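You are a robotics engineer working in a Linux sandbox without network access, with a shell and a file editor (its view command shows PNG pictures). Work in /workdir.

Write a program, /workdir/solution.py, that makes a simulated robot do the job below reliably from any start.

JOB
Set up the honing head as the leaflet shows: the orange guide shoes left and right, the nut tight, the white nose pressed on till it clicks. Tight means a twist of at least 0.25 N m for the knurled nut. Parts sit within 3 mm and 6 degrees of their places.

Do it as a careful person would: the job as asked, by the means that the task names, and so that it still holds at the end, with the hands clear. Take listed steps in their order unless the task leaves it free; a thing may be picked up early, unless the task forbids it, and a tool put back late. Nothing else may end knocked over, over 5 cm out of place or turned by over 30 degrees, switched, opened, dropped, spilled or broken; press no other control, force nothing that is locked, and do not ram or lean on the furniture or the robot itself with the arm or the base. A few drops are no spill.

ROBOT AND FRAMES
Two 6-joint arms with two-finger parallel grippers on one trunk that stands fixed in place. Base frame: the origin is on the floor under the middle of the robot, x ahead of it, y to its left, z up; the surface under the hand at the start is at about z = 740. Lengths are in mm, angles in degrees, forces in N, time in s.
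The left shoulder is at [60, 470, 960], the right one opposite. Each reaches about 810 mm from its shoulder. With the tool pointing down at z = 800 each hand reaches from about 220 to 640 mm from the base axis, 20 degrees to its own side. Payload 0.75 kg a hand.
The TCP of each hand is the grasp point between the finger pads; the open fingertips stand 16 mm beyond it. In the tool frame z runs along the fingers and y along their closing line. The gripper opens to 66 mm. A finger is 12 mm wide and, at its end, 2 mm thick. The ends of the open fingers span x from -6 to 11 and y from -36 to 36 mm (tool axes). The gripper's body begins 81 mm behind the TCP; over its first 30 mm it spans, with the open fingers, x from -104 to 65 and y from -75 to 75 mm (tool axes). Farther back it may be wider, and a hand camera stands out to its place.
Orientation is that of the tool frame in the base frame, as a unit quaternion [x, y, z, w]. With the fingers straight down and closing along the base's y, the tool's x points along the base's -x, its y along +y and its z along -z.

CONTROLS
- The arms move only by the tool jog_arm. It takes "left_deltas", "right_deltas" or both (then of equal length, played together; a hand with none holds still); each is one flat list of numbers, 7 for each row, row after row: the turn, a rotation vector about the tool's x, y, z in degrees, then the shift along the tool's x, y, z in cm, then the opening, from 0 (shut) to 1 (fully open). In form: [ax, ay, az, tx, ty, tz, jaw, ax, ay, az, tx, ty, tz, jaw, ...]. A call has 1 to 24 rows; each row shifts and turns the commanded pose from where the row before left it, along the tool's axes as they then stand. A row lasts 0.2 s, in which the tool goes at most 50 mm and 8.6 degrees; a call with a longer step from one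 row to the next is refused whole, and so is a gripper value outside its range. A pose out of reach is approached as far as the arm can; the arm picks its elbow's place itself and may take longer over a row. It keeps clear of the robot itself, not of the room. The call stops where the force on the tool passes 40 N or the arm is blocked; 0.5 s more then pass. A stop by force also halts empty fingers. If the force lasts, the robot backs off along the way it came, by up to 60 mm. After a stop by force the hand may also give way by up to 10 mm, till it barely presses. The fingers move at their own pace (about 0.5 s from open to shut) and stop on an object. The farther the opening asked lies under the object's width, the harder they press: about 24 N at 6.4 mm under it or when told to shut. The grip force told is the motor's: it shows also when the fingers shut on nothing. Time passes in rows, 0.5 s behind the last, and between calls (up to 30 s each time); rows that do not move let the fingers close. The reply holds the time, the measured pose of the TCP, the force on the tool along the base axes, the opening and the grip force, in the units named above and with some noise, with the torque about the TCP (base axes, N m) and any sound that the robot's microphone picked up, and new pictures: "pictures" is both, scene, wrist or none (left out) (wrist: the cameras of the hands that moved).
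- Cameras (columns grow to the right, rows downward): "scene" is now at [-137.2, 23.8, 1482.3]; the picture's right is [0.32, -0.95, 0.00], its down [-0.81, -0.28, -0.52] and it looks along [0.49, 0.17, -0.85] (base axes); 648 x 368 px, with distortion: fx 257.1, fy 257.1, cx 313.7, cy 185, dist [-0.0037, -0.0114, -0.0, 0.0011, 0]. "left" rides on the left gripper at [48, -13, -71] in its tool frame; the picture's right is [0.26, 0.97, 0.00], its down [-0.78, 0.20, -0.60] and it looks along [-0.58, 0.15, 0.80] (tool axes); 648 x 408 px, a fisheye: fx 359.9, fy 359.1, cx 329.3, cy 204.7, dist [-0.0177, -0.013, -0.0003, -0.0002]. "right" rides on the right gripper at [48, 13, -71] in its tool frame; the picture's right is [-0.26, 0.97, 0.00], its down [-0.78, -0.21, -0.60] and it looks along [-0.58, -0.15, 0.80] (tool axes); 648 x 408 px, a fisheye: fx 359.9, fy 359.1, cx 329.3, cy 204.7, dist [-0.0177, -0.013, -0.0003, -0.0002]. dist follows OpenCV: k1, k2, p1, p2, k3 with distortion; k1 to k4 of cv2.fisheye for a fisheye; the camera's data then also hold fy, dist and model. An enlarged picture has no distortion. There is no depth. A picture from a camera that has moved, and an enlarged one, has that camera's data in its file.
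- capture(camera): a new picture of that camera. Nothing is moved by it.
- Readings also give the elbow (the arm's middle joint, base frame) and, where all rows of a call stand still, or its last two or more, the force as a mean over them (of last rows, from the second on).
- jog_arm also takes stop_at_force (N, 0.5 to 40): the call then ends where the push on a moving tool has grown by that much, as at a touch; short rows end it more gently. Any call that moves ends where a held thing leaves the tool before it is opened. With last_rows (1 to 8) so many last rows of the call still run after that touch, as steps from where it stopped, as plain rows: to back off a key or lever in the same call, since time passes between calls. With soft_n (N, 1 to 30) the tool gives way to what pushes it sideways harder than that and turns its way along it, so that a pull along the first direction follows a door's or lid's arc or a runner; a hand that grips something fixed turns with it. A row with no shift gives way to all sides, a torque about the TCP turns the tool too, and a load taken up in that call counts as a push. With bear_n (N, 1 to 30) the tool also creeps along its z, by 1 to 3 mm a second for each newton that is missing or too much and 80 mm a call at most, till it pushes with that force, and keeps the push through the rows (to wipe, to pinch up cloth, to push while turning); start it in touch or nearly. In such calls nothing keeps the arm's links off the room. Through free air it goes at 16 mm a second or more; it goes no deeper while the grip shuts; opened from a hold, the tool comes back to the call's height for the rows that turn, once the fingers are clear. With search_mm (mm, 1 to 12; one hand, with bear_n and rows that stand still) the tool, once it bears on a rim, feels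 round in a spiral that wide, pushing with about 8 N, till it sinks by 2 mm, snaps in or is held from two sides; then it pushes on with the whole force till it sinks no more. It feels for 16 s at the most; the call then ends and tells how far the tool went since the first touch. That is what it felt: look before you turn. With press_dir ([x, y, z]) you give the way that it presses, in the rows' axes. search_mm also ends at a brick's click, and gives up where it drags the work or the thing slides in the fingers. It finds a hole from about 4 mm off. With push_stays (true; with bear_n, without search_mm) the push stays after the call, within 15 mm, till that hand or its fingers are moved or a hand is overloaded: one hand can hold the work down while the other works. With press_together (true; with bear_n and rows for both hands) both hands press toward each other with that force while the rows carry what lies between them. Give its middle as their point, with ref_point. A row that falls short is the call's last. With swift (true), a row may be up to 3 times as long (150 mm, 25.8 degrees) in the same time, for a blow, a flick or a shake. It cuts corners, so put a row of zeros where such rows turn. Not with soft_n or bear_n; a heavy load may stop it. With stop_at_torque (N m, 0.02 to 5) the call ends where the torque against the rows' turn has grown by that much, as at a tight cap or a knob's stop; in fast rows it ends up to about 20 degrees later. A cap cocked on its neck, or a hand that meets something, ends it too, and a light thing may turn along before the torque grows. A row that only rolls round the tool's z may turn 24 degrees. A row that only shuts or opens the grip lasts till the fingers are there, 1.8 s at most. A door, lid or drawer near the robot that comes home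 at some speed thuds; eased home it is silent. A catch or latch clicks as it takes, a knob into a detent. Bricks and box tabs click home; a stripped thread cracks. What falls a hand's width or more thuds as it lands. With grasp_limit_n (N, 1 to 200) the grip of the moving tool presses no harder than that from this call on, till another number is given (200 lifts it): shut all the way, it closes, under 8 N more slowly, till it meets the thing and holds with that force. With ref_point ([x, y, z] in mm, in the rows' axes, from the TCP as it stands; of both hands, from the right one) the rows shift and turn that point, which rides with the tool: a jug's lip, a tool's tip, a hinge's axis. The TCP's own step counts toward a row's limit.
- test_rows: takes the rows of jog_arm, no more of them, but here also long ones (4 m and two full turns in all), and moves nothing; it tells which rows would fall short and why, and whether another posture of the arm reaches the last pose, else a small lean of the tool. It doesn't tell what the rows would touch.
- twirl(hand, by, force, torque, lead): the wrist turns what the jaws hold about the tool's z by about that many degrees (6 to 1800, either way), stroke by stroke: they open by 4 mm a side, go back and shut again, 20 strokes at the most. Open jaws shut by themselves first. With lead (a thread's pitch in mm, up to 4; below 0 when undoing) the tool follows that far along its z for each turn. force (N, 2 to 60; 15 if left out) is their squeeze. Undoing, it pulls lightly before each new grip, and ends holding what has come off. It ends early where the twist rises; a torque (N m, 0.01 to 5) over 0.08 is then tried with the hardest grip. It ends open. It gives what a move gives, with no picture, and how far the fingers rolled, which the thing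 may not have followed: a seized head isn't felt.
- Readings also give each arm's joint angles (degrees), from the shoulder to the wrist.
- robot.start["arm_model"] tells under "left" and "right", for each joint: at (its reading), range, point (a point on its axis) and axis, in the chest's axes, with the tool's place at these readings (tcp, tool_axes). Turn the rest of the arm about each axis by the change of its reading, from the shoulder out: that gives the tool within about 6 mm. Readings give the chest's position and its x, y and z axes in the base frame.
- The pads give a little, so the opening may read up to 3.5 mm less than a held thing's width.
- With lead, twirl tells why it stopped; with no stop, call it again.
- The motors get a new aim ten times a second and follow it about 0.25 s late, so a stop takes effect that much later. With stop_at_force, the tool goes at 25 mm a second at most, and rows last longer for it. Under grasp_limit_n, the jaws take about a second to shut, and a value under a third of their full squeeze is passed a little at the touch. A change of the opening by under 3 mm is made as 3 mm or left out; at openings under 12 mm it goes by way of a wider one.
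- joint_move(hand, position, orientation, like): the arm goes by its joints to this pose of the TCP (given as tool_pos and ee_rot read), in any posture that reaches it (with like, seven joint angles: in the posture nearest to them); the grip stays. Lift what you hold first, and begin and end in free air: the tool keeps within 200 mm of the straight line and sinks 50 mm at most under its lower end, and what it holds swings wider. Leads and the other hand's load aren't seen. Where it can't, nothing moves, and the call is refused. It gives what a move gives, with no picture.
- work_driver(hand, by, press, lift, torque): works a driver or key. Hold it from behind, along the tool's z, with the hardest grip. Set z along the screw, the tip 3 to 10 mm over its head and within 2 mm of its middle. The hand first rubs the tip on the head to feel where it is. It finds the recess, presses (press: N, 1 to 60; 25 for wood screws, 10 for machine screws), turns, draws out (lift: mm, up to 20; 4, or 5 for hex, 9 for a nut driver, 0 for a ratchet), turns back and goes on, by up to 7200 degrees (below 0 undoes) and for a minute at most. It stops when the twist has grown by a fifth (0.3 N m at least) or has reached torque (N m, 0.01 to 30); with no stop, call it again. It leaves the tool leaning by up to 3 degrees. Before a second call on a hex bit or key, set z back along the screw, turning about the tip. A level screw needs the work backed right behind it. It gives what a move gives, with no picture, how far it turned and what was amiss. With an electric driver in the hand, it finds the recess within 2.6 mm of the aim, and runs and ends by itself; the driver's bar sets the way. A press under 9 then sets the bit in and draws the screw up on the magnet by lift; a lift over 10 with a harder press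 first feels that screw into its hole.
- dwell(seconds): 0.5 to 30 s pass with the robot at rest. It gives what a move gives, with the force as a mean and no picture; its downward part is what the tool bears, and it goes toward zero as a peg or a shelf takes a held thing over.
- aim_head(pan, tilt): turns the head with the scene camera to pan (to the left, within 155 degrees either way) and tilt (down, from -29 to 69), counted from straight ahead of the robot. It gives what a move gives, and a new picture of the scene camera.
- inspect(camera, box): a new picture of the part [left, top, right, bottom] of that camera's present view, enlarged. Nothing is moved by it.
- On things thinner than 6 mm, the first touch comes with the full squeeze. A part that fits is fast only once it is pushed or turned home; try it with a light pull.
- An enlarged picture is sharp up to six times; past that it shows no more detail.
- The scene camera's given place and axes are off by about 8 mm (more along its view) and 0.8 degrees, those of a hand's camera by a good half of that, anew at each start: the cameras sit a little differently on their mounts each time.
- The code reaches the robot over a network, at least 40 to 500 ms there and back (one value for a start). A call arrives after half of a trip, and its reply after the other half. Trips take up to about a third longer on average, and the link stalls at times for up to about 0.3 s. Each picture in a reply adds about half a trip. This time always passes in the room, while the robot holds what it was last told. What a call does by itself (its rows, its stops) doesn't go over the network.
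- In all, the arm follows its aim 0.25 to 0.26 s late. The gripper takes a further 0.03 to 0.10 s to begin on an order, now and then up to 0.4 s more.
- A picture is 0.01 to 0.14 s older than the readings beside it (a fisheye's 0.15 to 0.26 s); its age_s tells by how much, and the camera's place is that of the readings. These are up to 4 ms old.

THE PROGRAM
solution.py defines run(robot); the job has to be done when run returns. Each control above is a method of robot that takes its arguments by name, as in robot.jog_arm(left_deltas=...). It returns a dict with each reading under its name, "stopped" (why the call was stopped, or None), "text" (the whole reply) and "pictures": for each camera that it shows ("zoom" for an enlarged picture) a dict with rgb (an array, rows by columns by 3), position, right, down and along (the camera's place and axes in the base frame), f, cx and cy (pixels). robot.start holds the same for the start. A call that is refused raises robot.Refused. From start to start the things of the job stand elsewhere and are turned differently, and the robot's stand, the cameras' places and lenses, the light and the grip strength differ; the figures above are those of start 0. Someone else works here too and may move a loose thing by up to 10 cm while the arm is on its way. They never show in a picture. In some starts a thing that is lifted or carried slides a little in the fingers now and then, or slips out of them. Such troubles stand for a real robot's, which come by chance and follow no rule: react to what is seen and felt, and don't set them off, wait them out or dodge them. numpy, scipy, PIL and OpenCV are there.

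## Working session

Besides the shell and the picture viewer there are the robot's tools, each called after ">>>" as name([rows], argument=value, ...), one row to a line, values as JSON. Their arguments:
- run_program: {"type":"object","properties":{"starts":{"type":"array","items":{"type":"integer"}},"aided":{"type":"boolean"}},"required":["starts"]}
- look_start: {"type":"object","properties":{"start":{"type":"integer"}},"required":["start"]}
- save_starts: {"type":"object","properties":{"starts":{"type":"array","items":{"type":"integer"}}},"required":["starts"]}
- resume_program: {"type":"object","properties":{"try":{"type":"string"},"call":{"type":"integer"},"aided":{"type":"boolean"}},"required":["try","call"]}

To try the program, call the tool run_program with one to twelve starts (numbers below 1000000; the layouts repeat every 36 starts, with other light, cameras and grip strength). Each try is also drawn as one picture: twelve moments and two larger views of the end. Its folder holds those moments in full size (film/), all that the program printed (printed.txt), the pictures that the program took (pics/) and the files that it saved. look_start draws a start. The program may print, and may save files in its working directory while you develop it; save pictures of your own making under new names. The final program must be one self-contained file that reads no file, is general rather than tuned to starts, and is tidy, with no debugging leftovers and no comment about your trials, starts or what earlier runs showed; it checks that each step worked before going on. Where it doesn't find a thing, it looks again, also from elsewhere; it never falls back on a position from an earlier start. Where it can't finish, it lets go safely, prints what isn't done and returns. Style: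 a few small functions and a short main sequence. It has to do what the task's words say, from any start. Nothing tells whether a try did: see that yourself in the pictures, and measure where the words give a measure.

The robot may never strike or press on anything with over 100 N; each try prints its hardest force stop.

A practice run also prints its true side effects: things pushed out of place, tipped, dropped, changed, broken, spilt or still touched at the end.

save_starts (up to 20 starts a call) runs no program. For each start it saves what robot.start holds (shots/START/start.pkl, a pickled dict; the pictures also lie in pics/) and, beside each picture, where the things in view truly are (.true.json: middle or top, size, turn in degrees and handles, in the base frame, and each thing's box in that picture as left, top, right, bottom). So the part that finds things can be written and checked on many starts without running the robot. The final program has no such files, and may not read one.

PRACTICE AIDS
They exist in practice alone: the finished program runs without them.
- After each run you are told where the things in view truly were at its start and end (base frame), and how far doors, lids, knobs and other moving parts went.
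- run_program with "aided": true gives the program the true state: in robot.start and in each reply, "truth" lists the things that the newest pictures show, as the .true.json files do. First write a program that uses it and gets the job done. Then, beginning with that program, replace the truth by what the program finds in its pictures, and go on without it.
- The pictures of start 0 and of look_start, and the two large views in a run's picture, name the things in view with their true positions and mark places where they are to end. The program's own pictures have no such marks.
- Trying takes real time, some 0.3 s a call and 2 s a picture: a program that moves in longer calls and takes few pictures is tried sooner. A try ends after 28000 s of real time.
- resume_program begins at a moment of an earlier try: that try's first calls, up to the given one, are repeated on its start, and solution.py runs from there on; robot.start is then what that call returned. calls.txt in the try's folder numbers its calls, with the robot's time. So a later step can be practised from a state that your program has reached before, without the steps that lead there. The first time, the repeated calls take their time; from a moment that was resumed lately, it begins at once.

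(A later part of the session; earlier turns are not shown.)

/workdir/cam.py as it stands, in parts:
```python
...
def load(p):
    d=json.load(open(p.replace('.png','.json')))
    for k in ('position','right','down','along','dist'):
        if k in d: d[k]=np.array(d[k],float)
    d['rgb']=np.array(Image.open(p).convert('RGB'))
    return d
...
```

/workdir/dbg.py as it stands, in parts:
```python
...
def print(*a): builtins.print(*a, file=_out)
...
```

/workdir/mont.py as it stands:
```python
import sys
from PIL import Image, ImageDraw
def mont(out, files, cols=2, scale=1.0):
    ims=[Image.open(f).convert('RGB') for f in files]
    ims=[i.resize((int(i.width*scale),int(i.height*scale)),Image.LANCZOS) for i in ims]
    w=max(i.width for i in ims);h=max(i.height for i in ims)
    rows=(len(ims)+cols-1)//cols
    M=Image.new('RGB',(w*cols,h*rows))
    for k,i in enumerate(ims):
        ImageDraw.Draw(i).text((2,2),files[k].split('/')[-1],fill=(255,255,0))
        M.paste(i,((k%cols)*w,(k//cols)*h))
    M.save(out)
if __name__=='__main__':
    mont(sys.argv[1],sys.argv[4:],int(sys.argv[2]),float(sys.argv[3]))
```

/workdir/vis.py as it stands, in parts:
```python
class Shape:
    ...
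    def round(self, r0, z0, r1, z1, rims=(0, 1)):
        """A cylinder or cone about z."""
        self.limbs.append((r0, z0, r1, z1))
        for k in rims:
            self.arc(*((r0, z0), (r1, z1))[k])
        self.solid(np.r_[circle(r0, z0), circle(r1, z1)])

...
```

```bash
cd /workdir; grep -E 'ATTEMPT|CHECK|TROUBLE|FAILED|HEARD|depth|STOPPED' runs/025_start0/log.txt | cut -c1-150; echo ------; grep -v '^    [lr] #' runs/025_start5/log.txt | cut -c1-190 | head -70
```

```text
ATTEMPT black ring 0 [-0.11 -0.37 -5.41]
CHECKPOINT threaded0 call 53 t 
depth 41.1
CHECK black ring [ 0.15 -0.02  1.29] [-0.13 -0.84  0.  ] 0.70287405483823 [0.7  0.7  0.59 0.57 0.3  0.31 0.28 0.27 0.19 0.18 0.16 0.15 0.12 0.11 0.1  
CHECKPOINT done0 call 77 t 
ATTEMPT guide shoe 0 [-0.1  -0.47 -4.87]
CHECKPOINT threaded1 call 158 t 
depth 89.5
CHECK guide shoe [-0.03  0.41  2.16] [ 0.12 -0.19 -0.08] 0.9810939062945396 [0.97 0.98 0.98 0.36 0.33 0.27 0.39 0.37 0.28 0.31 0.28 0.28 0.23 0.19 0.1
CHECKPOINT done1 call 168 t 
ATTEMPT guide shoe 0 [-0.4  -0.23 -5.36]
CHECKPOINT threaded2 call 250 t 
depth 89.5
CHECK guide shoe [0.01 0.78 1.32] [0.38 0.11 0.32] 0.9381172728499896 [0.94 0.94 0.72 0.49 0.44 0.44 0.42 0.44 0.39 0.36 0.36 0.34 0.35 0.35 0.39 0.39
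CHECKPOINT done2 call 267 t 
ATTEMPT stone 0 [ 0.24 -0.42 -5.01]
CHECKPOINT threaded3 call 348 t 
depth 88.5
CHECK stone [-0.01 -0.03  1.06] [-0.48 -0.16  1.02] 0.7887879674995798 [0.79 0.75 0.48 0.36 0.35 0.35 0.33 0.22 0.22 0.19 0.22 0.2  0.19 0.18 0.13 0.1
CHECKPOINT done3 call 360 t 
    l #424 STOPPED at [358.7 -45.6 822.8] F [0.9, -0.9, 1.5] w 0.0 stopped in row 7 (left hand): the held thing left the tool; the commanded pose is n
TROUBLE stopped in row 7 (left hand): the held thing left the tool; the commanded pose is now the measured one
ATTEMPT stone 0 [ 0.53  0.09 -5.33]
CHECKPOINT threaded4 call 462 t 
depth 75.5
CHECK stone [ 0.02 -0.05  1.38] [-0.07  0.26 -0.03] 0.8400387601529925 [0.84 0.84 0.75 0.33 0.36 0.24 0.23 0.24 0.22 0.2  0.21 0.24 0.23 0.19 0.15 0.1
CHECKPOINT done4 call 478 t 
ATTEMPT stone 0 [ 0.4   0.48 -6.33]
CHECKPOINT threaded5 call 556 t 
depth 51.5
CHECK stone [-0.31 -0.2   1.02] [-0.18 -0.14 -0.64] 0.776415373851144 [0.77 0.78 0.61 0.51 0.47 0.41 0.4  0.38 0.41 0.36 0.38 0.32 0.29 0.28 0.35 0.34
CHECKPOINT done5 call 575 t 
ATTEMPT stone 0 [ 0.73  0.1  -5.05]
CHECKPOINT threaded6 call 653 t 
depth 88.5
CHECK stone [-0.33  0.09  1.26] [-0.32 -0.12  0.31] 0.7860353252791373 [0.78 0.79 0.56 0.44 0.41 0.43 0.41 0.43 0.42 0.39 0.33 0.36 0.37 0.34 0.29 0.2
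CHECKPOINT done6 call 674 t 
------
  L1 ? s=0.96 r=18 d=[-4.09  5.5   2.34] w=[ 0.02  0.27 -0.42] 0.1s
  L2 ? s=0.63 r=18 d=[-4.95  4.43 -1.9 ] w=[ 0.35 -0.05  1.18] 0.1s
  L3 ? s=0.62 r=18 d=[-9.78  4.14  4.48] w=[ 0.36 -0.06  1.2 ] 0.1s
  L4 ? s=0.62 r=18 d=[  5.56  -1.35 -10.03] w=[-0.55  0.37 -2.33] 0.1s
  L5 ? s=0.83 r=18 d=[ 3.1  -2.32 -9.32] w=[-0.22  0.22 -0.85] 0.1s
  L6 ? s=0.97 r=18 d=[ 0.23 -3.05 -7.6 ] w=[0.21 0.11 0.42] 0.1s
vantage -8.75 60.15706902477534 [504.64 -64.56 986.22]
  L7 HEAD s=0.38 r=40 d=[-11.9    9.9   -3.75] w=[-4.02  0.57  4.81] 0.6s
  L8 HEAD s=0.75 r=40 d=[-13.6   12.12   1.97] w=[-4.04  0.75  4.28] 1.4s
  L9 HEAD s=0.80 r=40 d=[-13.36  17.97   0.04] w=[-1.01 -3.11  1.42] 0.6s
scan black ring [370.06  93.26]
scan red ring [530.96 317.33]
scan nut [403.63   4.72]
scan nose [ 545.45 -275.07]
seat grip black ring 0.0 30.0
  L10 BLACK s=0.82 r=25 d=[-1.56  3.7  -1.59] w=[0.52 1.13 0.  ] 0.4s
  L11 BLACK s=0.02 r=6 d=[-5.49  3.95 -3.73] w=[ 0.02 -0.16 -0.  ] 0.4s
TROUBLE the black ring isn't where it was
scan black ring [287.86 102.28]
scan red ring [530.83 317.3 ]
scan nut [403.68   4.68]
scan nose [ 545.28 -274.97]
seat grip black ring 0.0 30.0
  L12 BLACK s=0.80 r=25 d=[-1.26  4.08 -1.95] w=[0.82 1.29 0.  ] 0.5s
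  L13 BLACK s=0.74 r=6 d=[ 2.08 -1.27 -0.94] w=[-0.1 -0.4 -0. ] 0.4s
  settle l False calls 8 #45 miss [ 21.74   2.8  -30.92] [ 0.2 -0.3  0.1] q [ 75.  24. 118. -47.  38. 118.]
  lower l False calls 29 #74 miss [ 11.04  13.17 -37.92] [ 0.4 -0.3 -0.1] push 1.93
  L14 BLACK s=0.73 r=4 d=[-0.33  0.95  1.31] w=[ 0.07  0.08 -0.  ] 0.4s
  settle l False calls 8 #83 miss [ 10.42  14.02 -36.31] [ 0.5 -0.2 -0.1] q [ 74.  26. 115. -46.  38. 116.]
gripped black ring 0.0 22.0 [-10.83 -13.68  40.82]
TROUBLE the fingers missed the black ring
scan black ring [287.94 102.31]
scan red ring [530.95 317.34]
scan nut [403.66   4.71]
scan nose [ 545.23 -274.97]
seat grip black ring 0.0 30.0
  L15 BLACK s=0.81 r=25 d=[-1.02  4.07 -2.29] w=[ 0.77  1.1  -0.  ] 0.5s
  L16 BLACK s=0.75 r=6 d=[ 0.97  0.54 -1.3 ] w=[ 0.21 -0.15 -0.01] 0.4s
  settle l False calls 8 #104 miss [ 23.75   4.89 -32.64] [ 1.1  0.2 -0.1] q [ 76.  24. 118. -46.  39. 121.]
  lower l False calls 29 #133 miss [ 17.41  11.54 -40.78] [ 0.9  0.2 -0.1] push 1.85
  L17 BLACK s=0.73 r=4 d=[ 0.63 -0.88  1.69] w=[-0.18 -0.07  0.  ] 0.4s
  settle l False calls 8 #142 miss [ 17.45  11.49 -39.08] [ 0.9  0.1 -0.2] q [ 75.  26. 116. -46.  40. 119.]
gripped black ring 0.0 22.3 [-18.31 -10.5   43.46]
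TROUBLE the fingers missed the black ring
FAILED 0 Traceback (most recent call last):
  File "solution.py", line 1347, in run
    mount(cell, cell.parts[k])
    ~~~~~^^^^^^^^^^^^^^^^^^^^^
  File "solution.py", line 1323, in mount
    cell.thread(part)
    ~~~~~~~~~~~^^^^^^
  File "solution.py", line 1073, in thread
    self.travel(left, self.over(part, top + 16))
                      ~~~~~~~~~^^^^^^^^^^^^^^^^
  File "solution.py", line 1009, in over
    grip = inv(self.left.held if held is None else held)
  File "solution.py", line 30, in inv
    return pose(T[:3, :3].T, -T[:3, :3].T @ T[:3, 3])
                ~^^^^^^^^
TypeError: 'NoneType' object is not subscriptable
```

```bash
cd /workdir && for s in 3 7; do grep -E 'ATTEMPT|CHECK |TROUBLE|FAILED|HEARD|depth|STOPPED|STROKE|INC|opened|nut z|PRESS|after press' runs/025_start$s/log.txt | cut -c1-170; echo ------; done
```

```text
ATTEMPT spring 0 [ 0.44 -0.38 -5.82]
depth 101.5
ATTEMPT feed cone 0 [-0.42  0.23 -6.49]
depth 97.0
CHECK feed cone [-0.37  0.06  1.16] [ 0.21  0.19 -0.  ] 0.7121409284925827 [0.71 0.71 0.39 0.28 0.24 0.2  0.2  0.18 0.16 0.17 0.17 0.15 0.13 0.13 0.12 0.12 0.11 0.11 0.13
ATTEMPT red ring 0 [ 0.54 -0.29 -4.5 ]
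depth 112.4
CHECK red ring [ 0.16 -0.29 -0.81] [-0.11  0.06  0.  ] 0.7972078793878479 [0.8  0.39 0.2  0.17 0.29 0.22 0.13 0.11 0.13 0.12 0.11 0.11 0.12]
ATTEMPT nut 0 [-0.6   0.56 -4.89]
STROKE 0 -84.9 T 0.23 roll -0.08 [-15.3, 10.4, 1.8] 38.2 [(-159.0, 873.0)]
opened [(-159.0, 873.0)]
  nut z 126.72594819314065
STROKE 1 -84.4 T 0.23 roll -0.13 [-13.2, 8.1, -0.3] 37.9 [(110.0, 872.0)]
opened [(110.0, 872.0)]
  nut z 126.42409211956078
STROKE 2 -84.7 T 0.27 roll -0.09 [-16.3, 9.1, -0.5] 37.9 [(18.0, 872.0)]
opened [(18.0, 872.0)]
  nut z 125.94808666808956
STROKE 3 -85.0 T 0.2 roll -0.05 [-14.8, 8.8, 4.9] 37.9 [(-72.0, 872.0)]
opened [(-72.0, 872.0)]
  nut z 125.59698711713634
STROKE 4 -84.3 T 0.22 roll -0.02 [-13.3, 7.5, 0.4] 37.9 [(-162.0, 871.0)]
opened [(-162.0, 871.0)]
  nut z 125.1808026825995
STROKE 5 -84.0 T 0.24 roll -0.09 [-13.4, 7.5, 0.1] 37.9 [(108.0, 871.0)]
opened [(108.0, 871.0)]
  nut z 124.89483687342124
STROKE 6 -84.4 T 0.22 roll -0.18 [-14.2, 7.1, -0.3] 37.9 [(18.0, 871.0)]
opened [(18.0, 871.0)]
  nut z 124.37450232918286
STROKE 7 -84.7 T 0.23 roll -0.1 [-15.9, 9.7, 0.6] 37.9 [(-72.0, 870.0)]
opened [(-72.0, 870.0)]
  nut z 123.98801932094113
STROKE 8 -84.5 T 0.26 roll -0.07 [-16.1, 9.0, -0.6] 37.9 [(-162.0, 870.0)]
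opened [(-162.0, 870.0)]
  nut z 123.66440143547186
STROKE 9 -85.0 T 0.23 roll -0.1 [-17.1, 10.3, 3.5] 37.9 [(109.0, 869.0)]
opened [(109.0, 869.0)]
  nut z 123.37045991709988
STROKE 10 -84.5 T 0.23 roll -0.07 [-13.2, 6.8, 0.1] 37.9 [(18.0, 869.0)]
opened [(18.0, 869.0)]
  nut z 123.00755288232335
STROKE 11 -84.7 T 0.23 roll -0.1 [-10.9, 4.6, -0.5] 37.9 [(-72.0, 869.0)]
opened [(-72.0, 869.0)]
  nut z 122.4105292847488
STROKE 12 -85.0 T 0.24 roll -0.09 [-14.8, 9.1, 1.5] 37.9 [(-161.0, 868.0)]
opened [(-161.0, 868.0)]
  nut z 122.23697522876478
STROKE 13 -84.3 T 0.21 roll -0.11 [-11.3, 4.3, -0.7] 37.9 [(109.0, 868.0)]
opened [(109.0, 868.0)]
  nut z 121.81802522574401
STROKE 14 -84.0 T 0.24 roll -0.04 [-11.4, 5.8, -0.8] 37.9 [(19.0, 868.0)]
opened [(19.0, 868.0)]
  nut z 121.44774183804611
STROKE 15 -84.7 T 0.23 roll -0.12 [-12.4, 6.0, 0.2] 37.9 [(-71.0, 867.0)]
opened [(-71.0, 867.0)]
  nut z 121.25803281273397
    l #368 STOPPED at [544.6  38.4 869.5] F [6.8, -3.4, 3.1] w 38.2 stopped in row 10 (left hand): the torque grew by the amount asked; the commanded pose is now the meas
STROKE 16 -52.1 T -0.21 roll -0.07 [6.8, -3.4, 3.1] 38.2 [(-125.0, 867.0)]
opened [(-125.0, 867.0)]
  nut z 121.05155407010511
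INC 1 2.3 T 0.71 roll 0.55 [1.2, -3.8, 4.7] 38.4 [(-125.0, 867.0)]
INC -3 -1.0 T 0.77 roll 0.47 [2.7, -5.2, 7.4] 38.6 [(-125.0, 867.0)]
INC -7 -5.0 T 0.8 roll 0.48 [-0.8, -2.9, 8.3] 38.6 [(-125.0, 867.0)]
INC -11 -9.1 T 0.59 roll 0.29 [-3.4, -1.2, 8.1] 37.9 [(-125.0, 867.0)]
INC -15 -12.6 T 0.7 roll 0.35 [-4.7, 0.4, 10.1] 37.7 [(-125.0, 867.0)]
INC -19 -16.5 T 0.86 roll 0.55 [-8.9, 3.6, 11.5] 37.4 [(-125.0, 867.0)]
INC -23 -20.2 T 0.89 roll 0.57 [-11.3, 5.4, 12.5] 37.4 [(-126.0, 867.0)]
INC -27 -25.3 T 0.31 roll 0.2 [-5.5, 3.0, 9.0] 37.9 [(-126.0, 867.0)]
INC -31 -29.8 T 0.49 roll 0.43 [-7.5, 6.0, 6.1] 38.4 [(-126.0, 867.0)]
INC -35 -33.8 T 0.75 roll 0.53 [-2.8, 0.8, 8.7] 38.6 [(-126.0, 867.0)]
INC -39 -37.4 T 0.5 roll 0.35 [-5.8, 5.1, 9.7] 38.4 [(-126.0, 867.0)]
INC -43 -41.8 T 0.61 roll 0.35 [-15.0, 11.6, 9.1] 37.9 [(-126.0, 867.0)]
INC -47 -46.2 T 0.78 roll 0.5 [-14.2, 10.8, 10.4] 37.4 [(-126.0, 867.0)]
INC -51 -50.0 T 0.18 roll 0.1 [-17.7, 14.9, 4.4] 37.9 [(-126.0, 867.0)]
INC -55 -54.2 T 0.31 roll 0.13 [-18.9, 16.2, 3.7] 37.9 [(-126.0, 867.0)]
INC -59 -58.4 T 0.41 roll 0.35 [-15.2, 12.2, 5.6] 38.2 [(-126.0, 867.0)]
INC -63 -61.9 T 0.94 roll 0.58 [-20.9, 15.0, 3.6] 38.6 [(-126.0, 867.0)]
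INC -67 -65.9 T 0.89 roll 0.51 [-22.6, 17.3, 3.9] 38.6 [(-127.0, 867.0)]
INC -71 -70.6 T 0.69 roll 0.23 [-23.8, 18.8, 6.5] 38.2 [(-127.0, 867.0)]
INC -75 -74.9 T 0.9 roll 0.32 [-28.4, 21.5, 6.5] 37.7 [(-127.0, 867.0)]
INC -79 -78.7 T 0.35 roll 0.01 [-25.4, 19.5, 6.1] 37.9 [(-127.0, 867.0)]
INC -83 -82.9 T 0.46 roll 0.09 [-25.6, 19.9, 4.0] 37.9 [(-127.0, 867.0)]
INC -87 -87.3 T 0.59 roll 0.16 [-29.1, 20.3, 4.7] 38.2 [(-127.0, 867.0)]
opened [(-127.0, 867.0)]
CHECK nut [ 0.66  0.06 -0.73] [ 0.06 -1.17  0.  ] 0.5965087452752841 [0.6  0.42 0.25 0.23 0.22 0.24 0.24 0.2 ]
ATTEMPT nose 0 [-0.06 -0.64 -6.31]
depth 145.0
CHECK nose [ 0.15 -0.    1.83] [-0.37 -1.64 -0.  ] 0.5588753290365923 [0.56 0.56 0.56 0.21 0.2  0.18 0.19 0.18]
   HEARD 522 heard: snap
PRESS [-7.29  6.08  3.37] t: 804.6
after press [  2.04  -1.96 -32.13]
CHECK nose [-0.31  0.06  0.76] [-0.06 -1.58 -0.  ] 0.5868313622315854 [0.58 0.59 0.26 0.28 0.21 0.18 0.2  0.18]
------
ATTEMPT spring 0 [-0.55  0.63 -5.04]
depth 99.5
    l #99 STOPPED at [606.4 230.6 827.2] F [-1.9, 2.2, 0.4] w 0.0 stopped in row 4 (left hand): the held thing left the tool; the commanded pose is now the measured one
TROUBLE stopped in row 4 (left hand): the held thing left the tool; the commanded pose is now the measured one
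ATTEMPT feed cone 0 [-1.03  1.6  -5.14]
depth 97.0
CHECK feed cone [ 0.24 -0.32  1.3 ] [ 0.02 -0.19  0.  ] 0.7255361217264216 [0.73 0.73 0.67 0.22 0.19 0.17 0.15 0.14 0.12 0.15 0.15 0.12 0.11 0.11 0.12 0.11 0.11 0.09 0.1 
TROUBLE the red ring isn't where it was
    l #193 STOPPED at [512.6 218.7 793.8] F [2.9, -1.3, -0.5] w 0.0 stopped in row 8 (left hand): the held thing left the tool; the commanded pose is now the measured one
TROUBLE stopped in row 8 (left hand): the held thing left the tool; the commanded pose is now the measured one
ATTEMPT red ring 0 [ 0.4  -0.02 -6.48]
depth 112.4
CHECK red ring [ 0.16  0.52 -0.86] [-0.23  0.17 -0.  ] 0.7645292280053007 [0.76 0.3  0.19 0.18 0.29 0.22 0.13 0.12 0.14 0.14 0.14 0.13 0.13]
ATTEMPT nut 0 [-0.91 -0.11 -6.07]
STROKE 0 -84.8 T 0.19 roll -0.01 [-12.2, 6.5, -0.3] 38.9 [(-149.0, 873.0)]
opened [(-149.0, 873.0)]
  nut z 126.76108620669265
STROKE 1 -85.3 T 0.25 roll 0.05 [-12.3, 7.0, -0.4] 38.9 [(120.0, 873.0)]
opened [(120.0, 873.0)]
  nut z 126.38451267094149
STROKE 2 -85.9 T 0.01 roll -0.04 [-5.5, 3.1, 1.1] 38.6 [(25.0, 872.0)]
opened [(25.0, 872.0)]
  nut z 125.95900872159393
STROKE 3 -85.4 T 0.14 roll 0.11 [-4.3, 2.0, -0.8] 38.0 [(-69.0, 872.0)]
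opened [(-69.0, 872.0)]
  nut z 125.71633668476818
STROKE 4 -85.0 T 0.21 roll -0.12 [-14.5, 8.1, 0.0] 38.0 [(-160.0, 871.0)]
opened [(-160.0, 871.0)]
  nut z 125.19495476685825
STROKE 5 -85.1 T 0.18 roll -0.15 [-13.7, 7.7, 0.2] 38.0 [(109.0, 871.0)]
opened [(109.0, 871.0)]
  nut z 124.62092067507172
STROKE 6 -84.8 T 0.22 roll 0.07 [-12.8, 6.3, 0.2] 38.0 [(18.0, 871.0)]
opened [(18.0, 871.0)]
  nut z 124.44143151896424
STROKE 7 -84.5 T 0.24 roll -0.08 [-11.8, 5.3, 0.2] 38.0 [(-72.0, 870.0)]
opened [(-72.0, 870.0)]
  nut z 124.11335592209127
STROKE 8 -86.1 T 0.07 roll -0.05 [-8.1, 4.7, -1.4] 38.0 [(-163.0, 870.0)]
opened [(-163.0, 870.0)]
  nut z 123.72073744403531
STROKE 9 -84.8 T 0.21 roll 0.03 [-11.7, 5.4, -0.3] 38.0 [(108.0, 869.0)]
opened [(108.0, 869.0)]
  nut z 123.37595181441452
STROKE 10 -85.2 T 0.26 roll -0.09 [-12.2, 7.1, -0.1] 38.0 [(17.0, 869.0)]
opened [(17.0, 869.0)]
  nut z 123.0063822967619
STROKE 11 -84.9 T 0.24 roll 0.0 [-12.2, 6.8, -0.3] 38.0 [(-73.0, 869.0)]
opened [(-73.0, 869.0)]
  nut z 122.39316397128368
STROKE 12 -85.3 T 0.2 roll -0.13 [-12.7, 7.3, 0.0] 38.0 [(-163.0, 868.0)]
opened [(-163.0, 868.0)]
  nut z 122.19605229704814
STROKE 13 -85.4 T 0.18 roll -0.13 [-13.9, 6.8, -2.7] 38.0 [(107.0, 868.0)]
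opened [(107.0, 868.0)]
  nut z 121.89458437924839
STROKE 14 -85.3 T 0.2 roll -0.14 [-15.0, 8.2, -1.3] 38.0 [(17.0, 868.0)]
opened [(17.0, 868.0)]
  nut z 121.5088845780524
STROKE 15 -85.3 T 0.2 roll -0.12 [-13.3, 6.5, 0.0] 38.0 [(-73.0, 867.0)]
opened [(-73.0, 867.0)]
  nut z 120.98252925973486
    l #410 STOPPED at [536.3  58.1 867.6] F [1.7, -0.7, 2.7] w 38.3 stopped in row 9 (left hand): the torque grew by the amount asked; the commanded pose is now the measu
STROKE 16 -46.2 T -0.05 roll -0.0 [1.7, -0.7, 2.7] 38.3 [(-116.0, 867.0)]
opened [(-116.0, 867.0)]
  nut z 121.09318574079032
INC 1 2.8 T 0.42 roll 0.22 [5.6, -9.8, 2.5] 38.9 [(-116.0, 867.0)]
INC -3 -1.1 T 0.33 roll 0.12 [7.0, -9.8, 2.2] 38.9 [(-116.0, 867.0)]
INC -7 -6.1 T 0.1 roll -0.1 [9.0, -10.6, 0.7] 38.3 [(-116.0, 867.0)]
INC -11 -9.8 T 0.38 roll 0.17 [9.6, -10.7, 0.1] 38.0 [(-116.0, 867.0)]
INC -15 -14.2 T 0.58 roll 0.4 [10.8, -12.1, -0.3] 38.3 [(-117.0, 867.0)]
INC -19 -18.6 T 0.61 roll 0.41 [9.3, -12.1, -0.1] 38.6 [(-117.0, 867.0)]
INC -23 -22.5 T 0.48 roll 0.36 [9.3, -10.7, 0.3] 38.9 [(-117.0, 867.0)]
INC -27 -26.8 T 0.36 roll 0.21 [8.5, -8.7, 0.1] 38.9 [(-117.0, 867.0)]
INC -31 -30.6 T 0.26 roll 0.13 [9.5, -9.6, -0.3] 38.9 [(-117.0, 867.0)]
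INC -35 -35.0 T 0.14 roll 0.05 [11.2, -10.6, -0.8] 38.6 [(-117.0, 867.0)]
INC -39 -38.6 T 0.14 roll 0.01 [10.4, -9.7, 0.3] 38.0 [(-117.0, 867.0)]
INC -43 -42.6 T 0.45 roll 0.3 [5.1, -4.0, 0.6] 38.0 [(-117.0, 867.0)]
INC -47 -47.1 T 0.36 roll 0.27 [-2.8, 1.6, -0.4] 38.3 [(-119.0, 867.0)]
INC -51 -51.6 T 0.21 roll 0.24 [-5.7, 4.0, 0.2] 38.9 [(-119.0, 867.0)]
INC -55 -55.3 T 0.43 roll 0.32 [-8.5, 5.3, -0.2] 38.9 [(-119.0, 867.0)]
INC -59 -59.1 T 0.41 roll 0.27 [-11.8, 8.8, 0.8] 38.9 [(-119.0, 867.0)]
INC -63 -63.2 T 0.33 roll 0.14 [-12.3, 9.0, -0.1] 38.9 [(-119.0, 867.0)]
INC -67 -67.2 T 0.25 roll 0.09 [-11.6, 7.7, 0.0] 38.6 [(-119.0, 867.0)]
INC -71 -70.8 T 0.09 roll -0.09 [-12.4, 8.9, -0.7] 38.3 [(-119.0, 867.0)]
INC -75 -75.1 T 0.49 roll 0.32 [-13.1, 10.1, -0.1] 38.0 [(-119.0, 867.0)]
INC -79 -78.9 T 0.62 roll 0.53 [-13.6, 8.1, -0.5] 38.6 [(-119.0, 867.0)]
INC -83 -83.2 T 0.56 roll 0.38 [-15.6, 9.4, 0.1] 38.9 [(-119.0, 867.0)]
INC -87 -87.0 T 0.39 roll 0.37 [-10.5, 6.6, -0.7] 38.9 [(-119.0, 867.0)]
opened [(-119.0, 867.0)]
CHECK nut [-0.29 -0.09 -0.77] [-0.44  0.75 -0.  ] 0.5768633981358222 [0.58 0.4  0.26 0.22 0.24 0.28 0.26 0.21]
ATTEMPT nose 0 [ 0.17 -0.5  -6.28]
depth 145.0
CHECK nose [0.35 0.44 1.67] [-0.64  0.1  -0.  ] 0.7777346358273604 [0.78 0.78 0.78 0.2  0.2  0.17 0.16 0.17]
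   HEARD 547 heard: snap
PRESS [-7.88  6.04  3.47] t: 829.3
after press [  3.14  -3.44 -33.15]
CHECK nose [-0.13  0.34  0.4 ] [-0.45  0.6  -0.  ] 0.7772150190506574 [0.78 0.78 0.23 0.21 0.18 0.16 0.17 0.16]
------
```

```bash
cd /workdir && grep -n -A22 'L12 BLACK' runs/025_start5/log.txt | cut -c1-200; python3 - <<'EOF'
import pickle
s=pickle.load(open('/workdir/shots/5/start.pkl','rb')); print(s['arm_model']['left']['range'])
EOF
grep -B12 -A3 'left the tool' runs/025_start0/log.txt | cut -c1-170 | head -20; grep -B10 -A1 'STOPPED.*left the tool' runs/025_start7/log.txt | cut -c1-170; grep gripped runs/025_start3/log.txt
```

```text
36:  L12 BLACK s=0.80 r=25 d=[-1.26  4.08 -1.95] w=[0.82 1.29 0.  ] 0.5s
37-    l #35 at [266.  104.  781.4] cmd [ 25.9  -4.8 -47. ] s [-1.  1. -1. -1. -1.  1.] F [-3.0, 6.0, 3.0] 3.0 w 65.9 
38-  L13 BLACK s=0.74 r=6 d=[ 2.08 -1.27 -0.94] w=[-0.1 -0.4 -0. ] 0.4s
39-    l #37 at [266.5 103.4 781.4] cmd [ 22.5   1.9 -30.4] s [-1.  1. -1. -1. -1.  1.] F [-2.2, 5.9, 2.4] 2.4 w 65.9 
40-    l #38 at [266.6 103.2 781.4] cmd [ 22.1   1.7 -30.8] s [-1.  1. -1. -1. -1.  1.] F [-2.2, 5.4, 3.9] 3.9 w 65.9 
41-    l #39 at [266.6 103.  781.5] cmd [ 22.    1.9 -30.8] s [-1.  1. -1. -1. -1.  1.] F [-2.7, 4.8, 3.5] 3.5 w 65.9 
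42-    l #40 at [266.7 102.9 781.5] cmd [ 22.    2.1 -30.9] s [-1.  1. -1. -1. -1.  1.] F [-2.8, 4.9, 2.4] 2.4 w 65.9 
43-    l #41 at [266.6 102.7 781.4] cmd [ 21.9   2.2 -30.9] s [-1.  1. -1. -1. -1.  1.] F [-1.5, 4.3, 2.5] 2.5 w 65.9 
44-    l #42 at [266.7 102.6 781.5] cmd [ 22.    2.4 -30.8] s [-1.  1. -1. -1. -1.  1.] F [-1.0, 4.2, 3.7] 3.7 w 65.9 
45-    l #43 at [266.8 102.5 781.5] cmd [ 21.9   2.5 -30.9] s [-1.  1. -1. -1. -1.  1.] F [-1.4, 3.0, 2.9] 2.9 w 65.9 
46-    l #44 at [266.9 102.4 781.5] cmd [ 21.9   2.6 -30.9] s [-1.  1. -1. -1. -1.  1.] F [-1.9, 4.2, 2.0] 2.0 w 65.9 
47-    l #45 at [266.9 102.3 781.5] cmd [ 21.8   2.7 -30.8] s [-1.  1. -1. -1. -1.  1.] F [-0.4, 4.0, 2.3] 2.3 w 65.9 
48-  settle l False calls 8 #45 miss [ 21.74   2.8  -30.92] [ 0.2 -0.3  0.1] q [ 75.  24. 118. -47.  38. 118.]
49-    l #46 at [266.9 102.2 781.5] cmd [ 0.2  8.7 -6.9] s [-1.4  1.   1.6 -7.1 -4.7  3.1] F [-1.5, 3.8, 3.2] 3.2 w 65.9 
50-    l #47 at [266.8 102.  781.2] cmd [ 2.8 -3.9  0.2] s [-1.4  1.2 -0.4 -1.6 -1.6  0.5] F [-0.7, 5.1, 2.4] 2.71 w 65.9 
51-    l #48 at [267.3 101.1 780.9] cmd [ 2.  -0.9 -1.4] s [-1.4  1.1 -0.6 -1.5 -1.5  0.1] F [-1.3, 5.5, 1.7] 1.89 w 65.9 
52-    l #49 at [267.5 100.8 781. ] cmd [ 1.9 -0.4 -2. ] s [-1.4  1.2 -0.9 -1.9 -1.7  0.3] F [-1.0, 4.7, 1.6] 1.64 w 65.9 
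53-    l #50 at [267.6 100.7 781.1] cmd [-0.3  7.9 -5.8] s [-1.4  1.   1.6 -6.6 -4.4  2.7] F [-0.9, 5.4, 1.1] 1.1 w 65.9 
54-    l #51 at [268.5  97.  781.5] cmd [ 2.7 -3.6  0.1] s [-1.4  1.   1.1 -2.7 -2.2  1.1] F [-2.5, 7.0, 2.1] 1.93 w 65.9 
55-    l #52 at [269.9  96.5 781. ] cmd [ 2.3 -1.9 -1.2] s [-1.2  1.1  0.4 -1.4 -1.5  1. ] F [-2.0, 5.3, 2.5] 1.5 w 65.9 
56-    l #53 at [270.   96.2 781.1] cmd [ 2.5 -1.1 -1.4] s [-1.4  1.2 -0.2 -1.4 -1.5  0.4] F [-2.0, 5.5, 1.9] 2.14 w 65.9 
57-    l #54 at [270.8  95.7 781.4] cmd [ 2.  -0.9 -1.2] s [-1.3  1.2 -0.6 -1.8 -1.5  0.6] F [-2.3, 5.9, 2.4] 2.25 w 65.9 
58-    l #55 at [271.   95.4 781.5] cmd [ 2.1 -0.4 -1.7] s [-1.4  1.2 -0.9 -1.9 -1.7  0.5] F [-1.6, 5.3, 1.3] 2.08 w 65.9 
[[-175.0, 175.0], [-104.0, 70.0], [0.0, 0.0], [2.0, 178.0], [-175.0, 175.0], [-105.0, 126.0], [-175.0, 175.0]]
    l #416 at [362.8 -43.6 798.1] cmd [ 4.8  4.7 -2.2] s [ 0.3  1.  -0.1  1.1  0.1 -1. ] F [-2.2, 3.2, 2.1] 2.22 w 29.0 
    l #417 at [362.9 -44.2 799.1] cmd [-2.9 -4.4  3.7] s [ 1.3  0.8 -0.9 -0.9  0.8  1.1] F [-5.1, 7.6, 1.1] 0.67 w 29.0 
    l #418 at [360.7 -45.4 799.3] cmd [-1.7 -1.2  2.4] s [ 1.1  0.5 -0.7 -1.   0.6  0.9] F [-3.6, 6.3, 0.6] 0.08 w 29.0 
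  settle l True calls 3 #418 miss [-0.81  0.04 -0.68] [-0.3 -0.4  0.1] q [ 52.  43.  77.  31.  41. -56.]
    l #419 at [360.7 -46.1 796.2] cmd [ 3.9  2.  -6.5] s [-0.7  1.  -0.9  1.4 -1.2 -1.1] F [-5.6, 6.6, 3.1] 2.43 w 29.0 
    l #420 at [360.7 -44.7 793.2] cmd [-2.5  4.  -3.2] s [-0.8  0.4  0.9  0.7 -1.1 -0.9] F [2.3, -3.5, 1.5] 1.26 w 29.0 
    l #421 at [360.  -45.8 789.4] cmd [-2.8 -5.4 -4.2] s [ 0.9  1.  -0.6 -1.  -0.8  0.8] F [-5.0, 6.5, 1.0] 2.35 w 29.0 
  lower l True calls 3 #421 miss [-0.1   0.41  0.29] [-0.1 -0.4  0.2] push 2.35
  L111 STONE s=0.83 r=4 d=[ 0.31 -0.18 -0.82] w=[-0.24 -0.09  0.09] 0.3s
  settle l True calls 0 #422 miss [-0.49  0.37 -0.7 ] [-0.3 -0.4  0.2] q [ 52.  44.  77.  32.  40. -58.]
    l #423 at [360.8 -47.  790.1] cmd [0. 0. 0.] s [ 0.7  1.  -0.8 -1.6  1.4  0.8] F [-0.4, 1.7, 2.0] 2.06 w 11.2 
gripped stone 11.2 23.9 [-5.87 -0.5  48.7 ]
    l #424 STOPPED at [358.7 -45.6 822.8] F [0.9, -0.9, 1.5] w 0.0 stopped in row 7 (left hand): the held thing left the tool; the commanded pose is now the measured one
TROUBLE stopped in row 7 (left hand): the held thing left the tool; the commanded pose is now the measured one
    l #425 at [358.7 -45.6 822.8] cmd [0. 0. 0.] s [0. 0. 0. 0. 0. 0.] F [1.0, -1.6, -0.4] 0.09 w 49.8 
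    r #426 at [ 277.1 -439.3  949. ] cmd [0. 0. 0.] s [-0.8 -0.9  0.8 -1.1  1.1  0.4] F [0.2, -0.5, 0.0] -0.14 w 50.2 
    l #427 at [358.3 -44.8 947.8] cmd [  0.1  -0.7 138.6] s [-0.1 -1.  -1.  -1.   1.   1. ] F [0.4, -0.4, -3.9] -3.9 w 49.8 
  lower l True calls 3 #91 miss [-0.18  0.08 -0.23] [-0.2 -0.5  0.2] push 2.31
  L30 CONE s=0.72 r=4 d=[-0.43  0.08 -0.47] w=[-0.14 -0.3  -0.  ] 0.2s
    l #93 at [606.2 229.7 799.9] cmd [0.1 0.1 4.9] s [-0.9  0.5 -1.  -1.4  1.2  0.2] F [-4.5, 1.4, 0.3] -0.26 w 24.4 
  settle l True calls 1 #93 miss [-0.15 -0.01 -0.49] [-0.4 -1.   0.4] q [ 21.  44.  74.  19.  35. -37.]
    l #94 at [606.5 229.6 800.3] cmd [0. 0. 0.] s [-0.8  0.5 -1.  -1.4  1.1  0.2] F [-1.3, -0.3, -0.1] 0.1 w 8.9 
gripped feed cone 8.9 32.9 [ 0.16  0.01 52.49]
    l #95 at [605.7 230.3 803.8] cmd [ 3.2 -0.8 16.3] s [-0.7 -0.6 -1.3 -2.2  2.1  1.2] F [-1.3, -0.8, -5.4] -5.05 w 8.9 
    l #96 at [606.2 230.8 809.7] cmd [1.6 0.1 8.7] s [-0.9 -1.  -1.   1.1 -0.9  0.7] F [0.5, -1.4, -6.6] -5.94 w 8.9 
    l #97 at [606.6 230.7 814.7] cmd [-2.6 -5.5  5.5] s [ 1.  -1.1 -0.8  1.5 -1.4  1. ] F [0.5, 0.6, -4.9] -6.3 w 8.9 
    l #98 at [607.2 230.  820.1] cmd [1.1 4.  5.1] s [-0.6 -1.1 -0.7  1.4 -1.1 -0.1] F [1.2, -0.6, -5.5] -5.85 w 8.9 
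    l #99 STOPPED at [606.4 230.6 827.2] F [-1.9, 2.2, 0.4] w 0.0 stopped in row 4 (left hand): the held thing left the tool; the commanded pose is now the measured one
TROUBLE stopped in row 4 (left hand): the held thing left the tool; the commanded pose is now the measured one
--
    l #186 at [510.1 220.4 751.9] cmd [ 0.8 -0.6 -3.5] s [ 1.   1.1 -1.1  0.8 -1.   0.2] F [-7.6, 3.0, 3.1] 3.19 w 65.7 
    l #187 at [511.7 219.8 747.9] cmd [ 0.5 -0.3 -3.3] s [ 1.   0.9 -0.8  1.2 -1.2 -0.8] F [-6.5, 3.6, 3.2] 3.66 w 65.7 
    l #188 at [512.2 219.2 746. ] cmd [ 1.3  3.1 -3.5] s [-0.4  1.  -0.9 -0.6 -0.4 -0.8] F [-4.8, 1.6, 3.7] 3.37 w 65.7 
    l #189 at [511.3 219.4 745.5] cmd [0.5 0.  4.9] s [-0.6  0.3 -0.9 -1.5  1.3  0.8] F [-3.8, 1.2, 0.6] 0.46 w 65.7 
    l #190 at [510.7 220.  745.3] cmd [-0.6 -2.3  2.3] s [ 0.4  0.  -0.9 -0.9  0.6  0.8] F [-3.6, 1.5, -0.5] -0.55 w 65.7 
  lower l True calls 5 #190 miss [ 0.05 -0.16 -0.78] [-0.5 -0.8 -0.8] push -0.55
  L55 RED s=0.87 r=4 d=[-0.11 -0.45 -0.43] w=[0.09 0.03 0.  ] 0.4s
  settle l True calls 0 #191 miss [-0.81  0.01 -1.26] [-0.4 -0.7 -0.8] q [ 20.  42.  92.  41.  35. -86.]
    l #192 at [511.2 218.6 746.2] cmd [0. 0. 0.] s [ 0.6  0.1 -1.  -2.7 -0.3  1.4] F [-1.0, 0.2, 0.2] -0.06 w 56.8 
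gripped red ring 56.8 33.0 [ 0.81 -0.    5.76]
    l #193 STOPPED at [512.6 218.7 793.8] F [2.9, -1.3, -0.5] w 0.0 stopped in row 8 (left hand): the held thing left the tool; the commanded pose is now the measured one
TROUBLE stopped in row 8 (left hand): the held thing left the tool; the commanded pose is now the measured one
gripped spring 13.7 32.0 [ 0.43 -0.31 37.3 ]
gripped feed cone 8.9 32.8 [-0.47  0.8  51.31]
gripped red ring 55.2 33.0 [-0.36 -0.7   4.29]
gripped nut 38.9 32.8 [-0.52 -0.6   5.03]
gripped nose 25.0 32.9 [0.07 0.31 8.52]
gripped nose 25.0 33.4 [ 0.21 -0.03  8.45]
```

View /workdir/runs/025_start5/film.png

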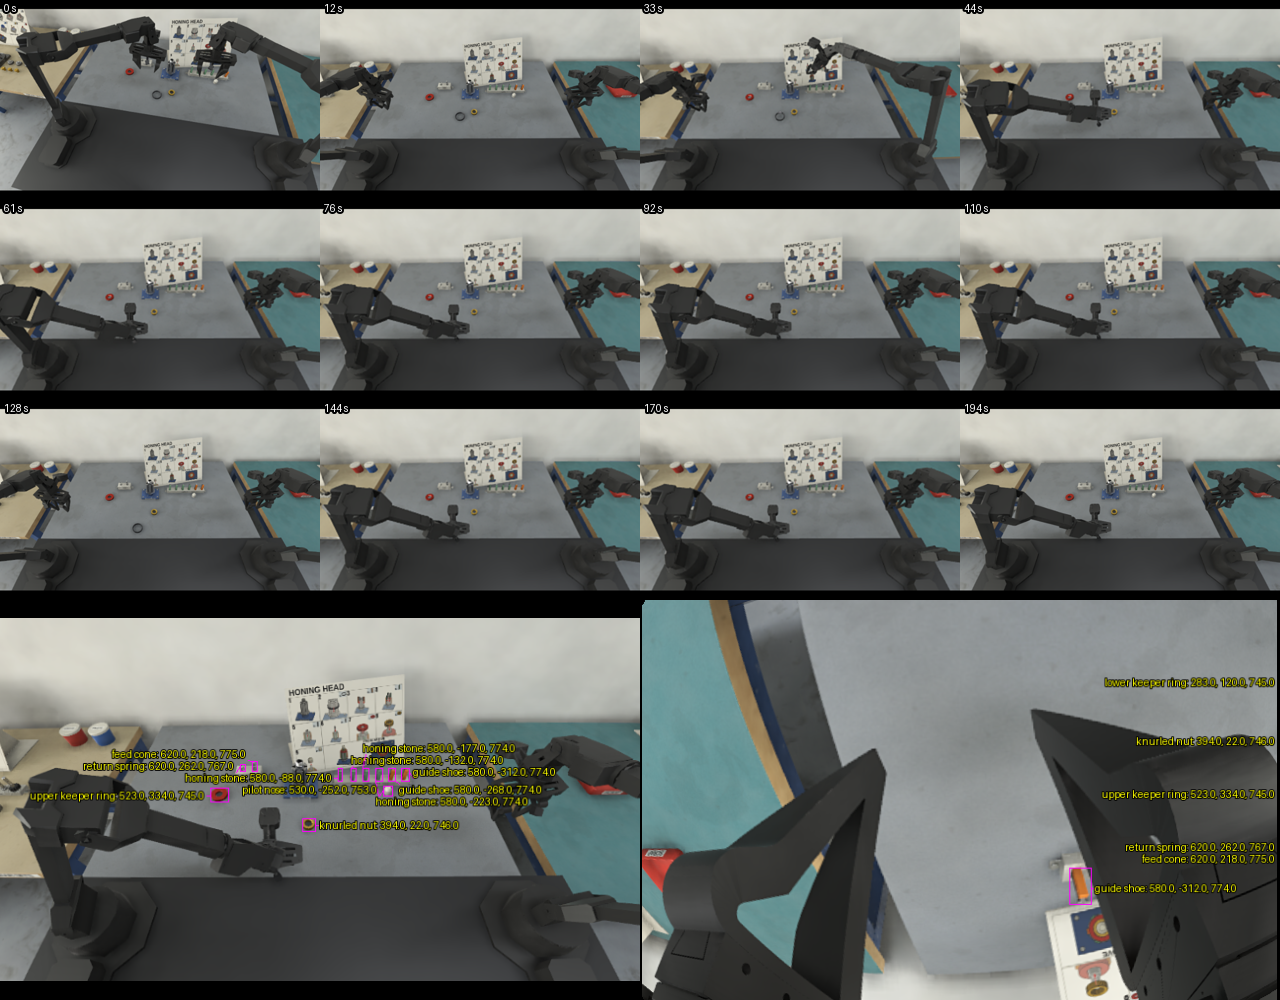

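```bash
cd /workdir && ls runs/025_start5/pics | head -20; python3 - <<'EOF'
import pickle,json,glob
s=pickle.load(open('/workdir/shots/5/start.pkl','rb')); print(s['arm_model']['left']['point'], s['chest position'])
for n in (0,1,2,3,5,7): 
    s=pickle.load(open(f'/workdir/shots/{n}/start.pkl','rb')); print(s['chest position'], s['arm_model']['left']['point'][0])
EOF
```

```text
000_left.json
000_left.png
000_right.json
000_right.png
000_scene.json
000_scene.png
004_zoom.json
004_zoom.png
010_zoom.json
010_zoom.png
011_scene.json
011_scene.png
012_zoom.json
012_zoom.png
017_zoom.json
017_zoom.png
018_zoom.json
018_zoom.png
024_scene.json
024_scene.png
[[60.0, 470.0, -48.0], [60.0, 470.0, 0.0], [60.0, 470.0, 0.0], [139.5, 370.9, 278.2], [264.1, 215.7, 258.5], [326.4, 138.1, 248.6], [325.0, 139.9, 143.9]] [-0.1, 0.1, 959.9]
[-0.1, 0.0, 959.9] [60.0, 470.0, -48.0]
[0.1, 0.0, 960.1] [60.0, 470.0, -48.0]
[-0.1, -0.0, 960.1] [60.0, 470.0, -48.1]
[0.1, 0.1, 959.9] [60.0, 470.0, -48.0]
[-0.1, 0.1, 959.9] [60.0, 470.0, -48.0]
[-0.0, -0.1, 960.0] [60.0, 470.0, -48.0]
```

```bash
cd /workdir && python3 mont.py v/a.png 1 1.6 runs/025_start5/pics/000_scene.png runs/025_start5/pics/011_scene.png
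```

```text
(no output)
```

View /workdir/v/a.png

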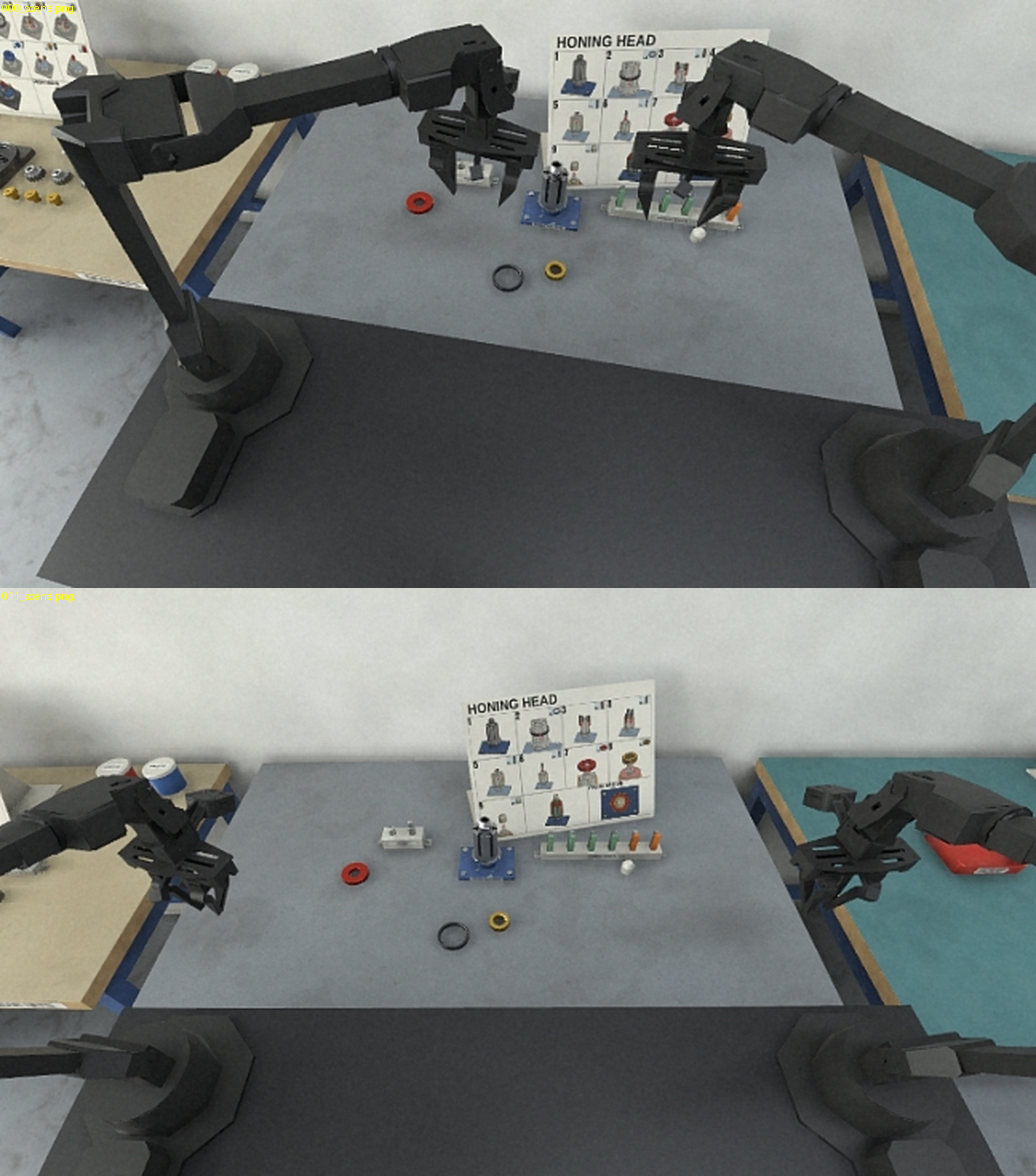

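```bash
cd /workdir && python3 - <<'EOF'
import json,numpy as np,cv2
def ray(f,px):
    d=json.load(open(f)); K=np.array([[d['f'],0,d['cx']],[0,d.get('fy',d['f']),d['cy']],[0,0,1]])
    u=cv2.undistortPoints(np.array([[px]],float),K,np.array(d['dist']))[0,0]
    return np.array(d['position']), u[0]*np.array(d['right'])+u[1]*np.array(d['down'])+np.array(d['along'])
f='runs/025_start5/pics/011_scene.json'
for name,px in (('edge',(520,420)),('left corner',(122,420)),('right corner',(915,419)),('left base rim',(255,470)),('right base rim',(777,466))):
    p,r=ray(f,np.array(px)/1.6)
    print(name,[ (p+r*(z-p[2])/r[2]).round().tolist() for z in (740,800,830,860,890)])
EOF
```

```text
edge [[225.0, -32.0, 740.0], [197.0, -29.0, 800.0], [183.0, -28.0, 830.0], [169.0, -27.0, 860.0], [155.0, -26.0, 890.0]]
left corner [[223.0, 671.0, 740.0], [195.0, 617.0, 800.0], [181.0, 591.0, 830.0], [167.0, 564.0, 860.0], [154.0, 537.0, 890.0]]
right corner [[224.0, -729.0, 740.0], [196.0, -671.0, 800.0], [182.0, -642.0, 830.0], [168.0, -613.0, 860.0], [155.0, -584.0, 890.0]]
left base rim [[137.0, 403.0, 740.0], [116.0, 371.0, 800.0], [106.0, 355.0, 830.0], [96.0, 339.0, 860.0], [85.0, 323.0, 890.0]]
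right base rim [[144.0, -451.0, 740.0], [122.0, -415.0, 800.0], [112.0, -397.0, 830.0], [101.0, -379.0, 860.0], [90.0, -361.0, 890.0]]
```

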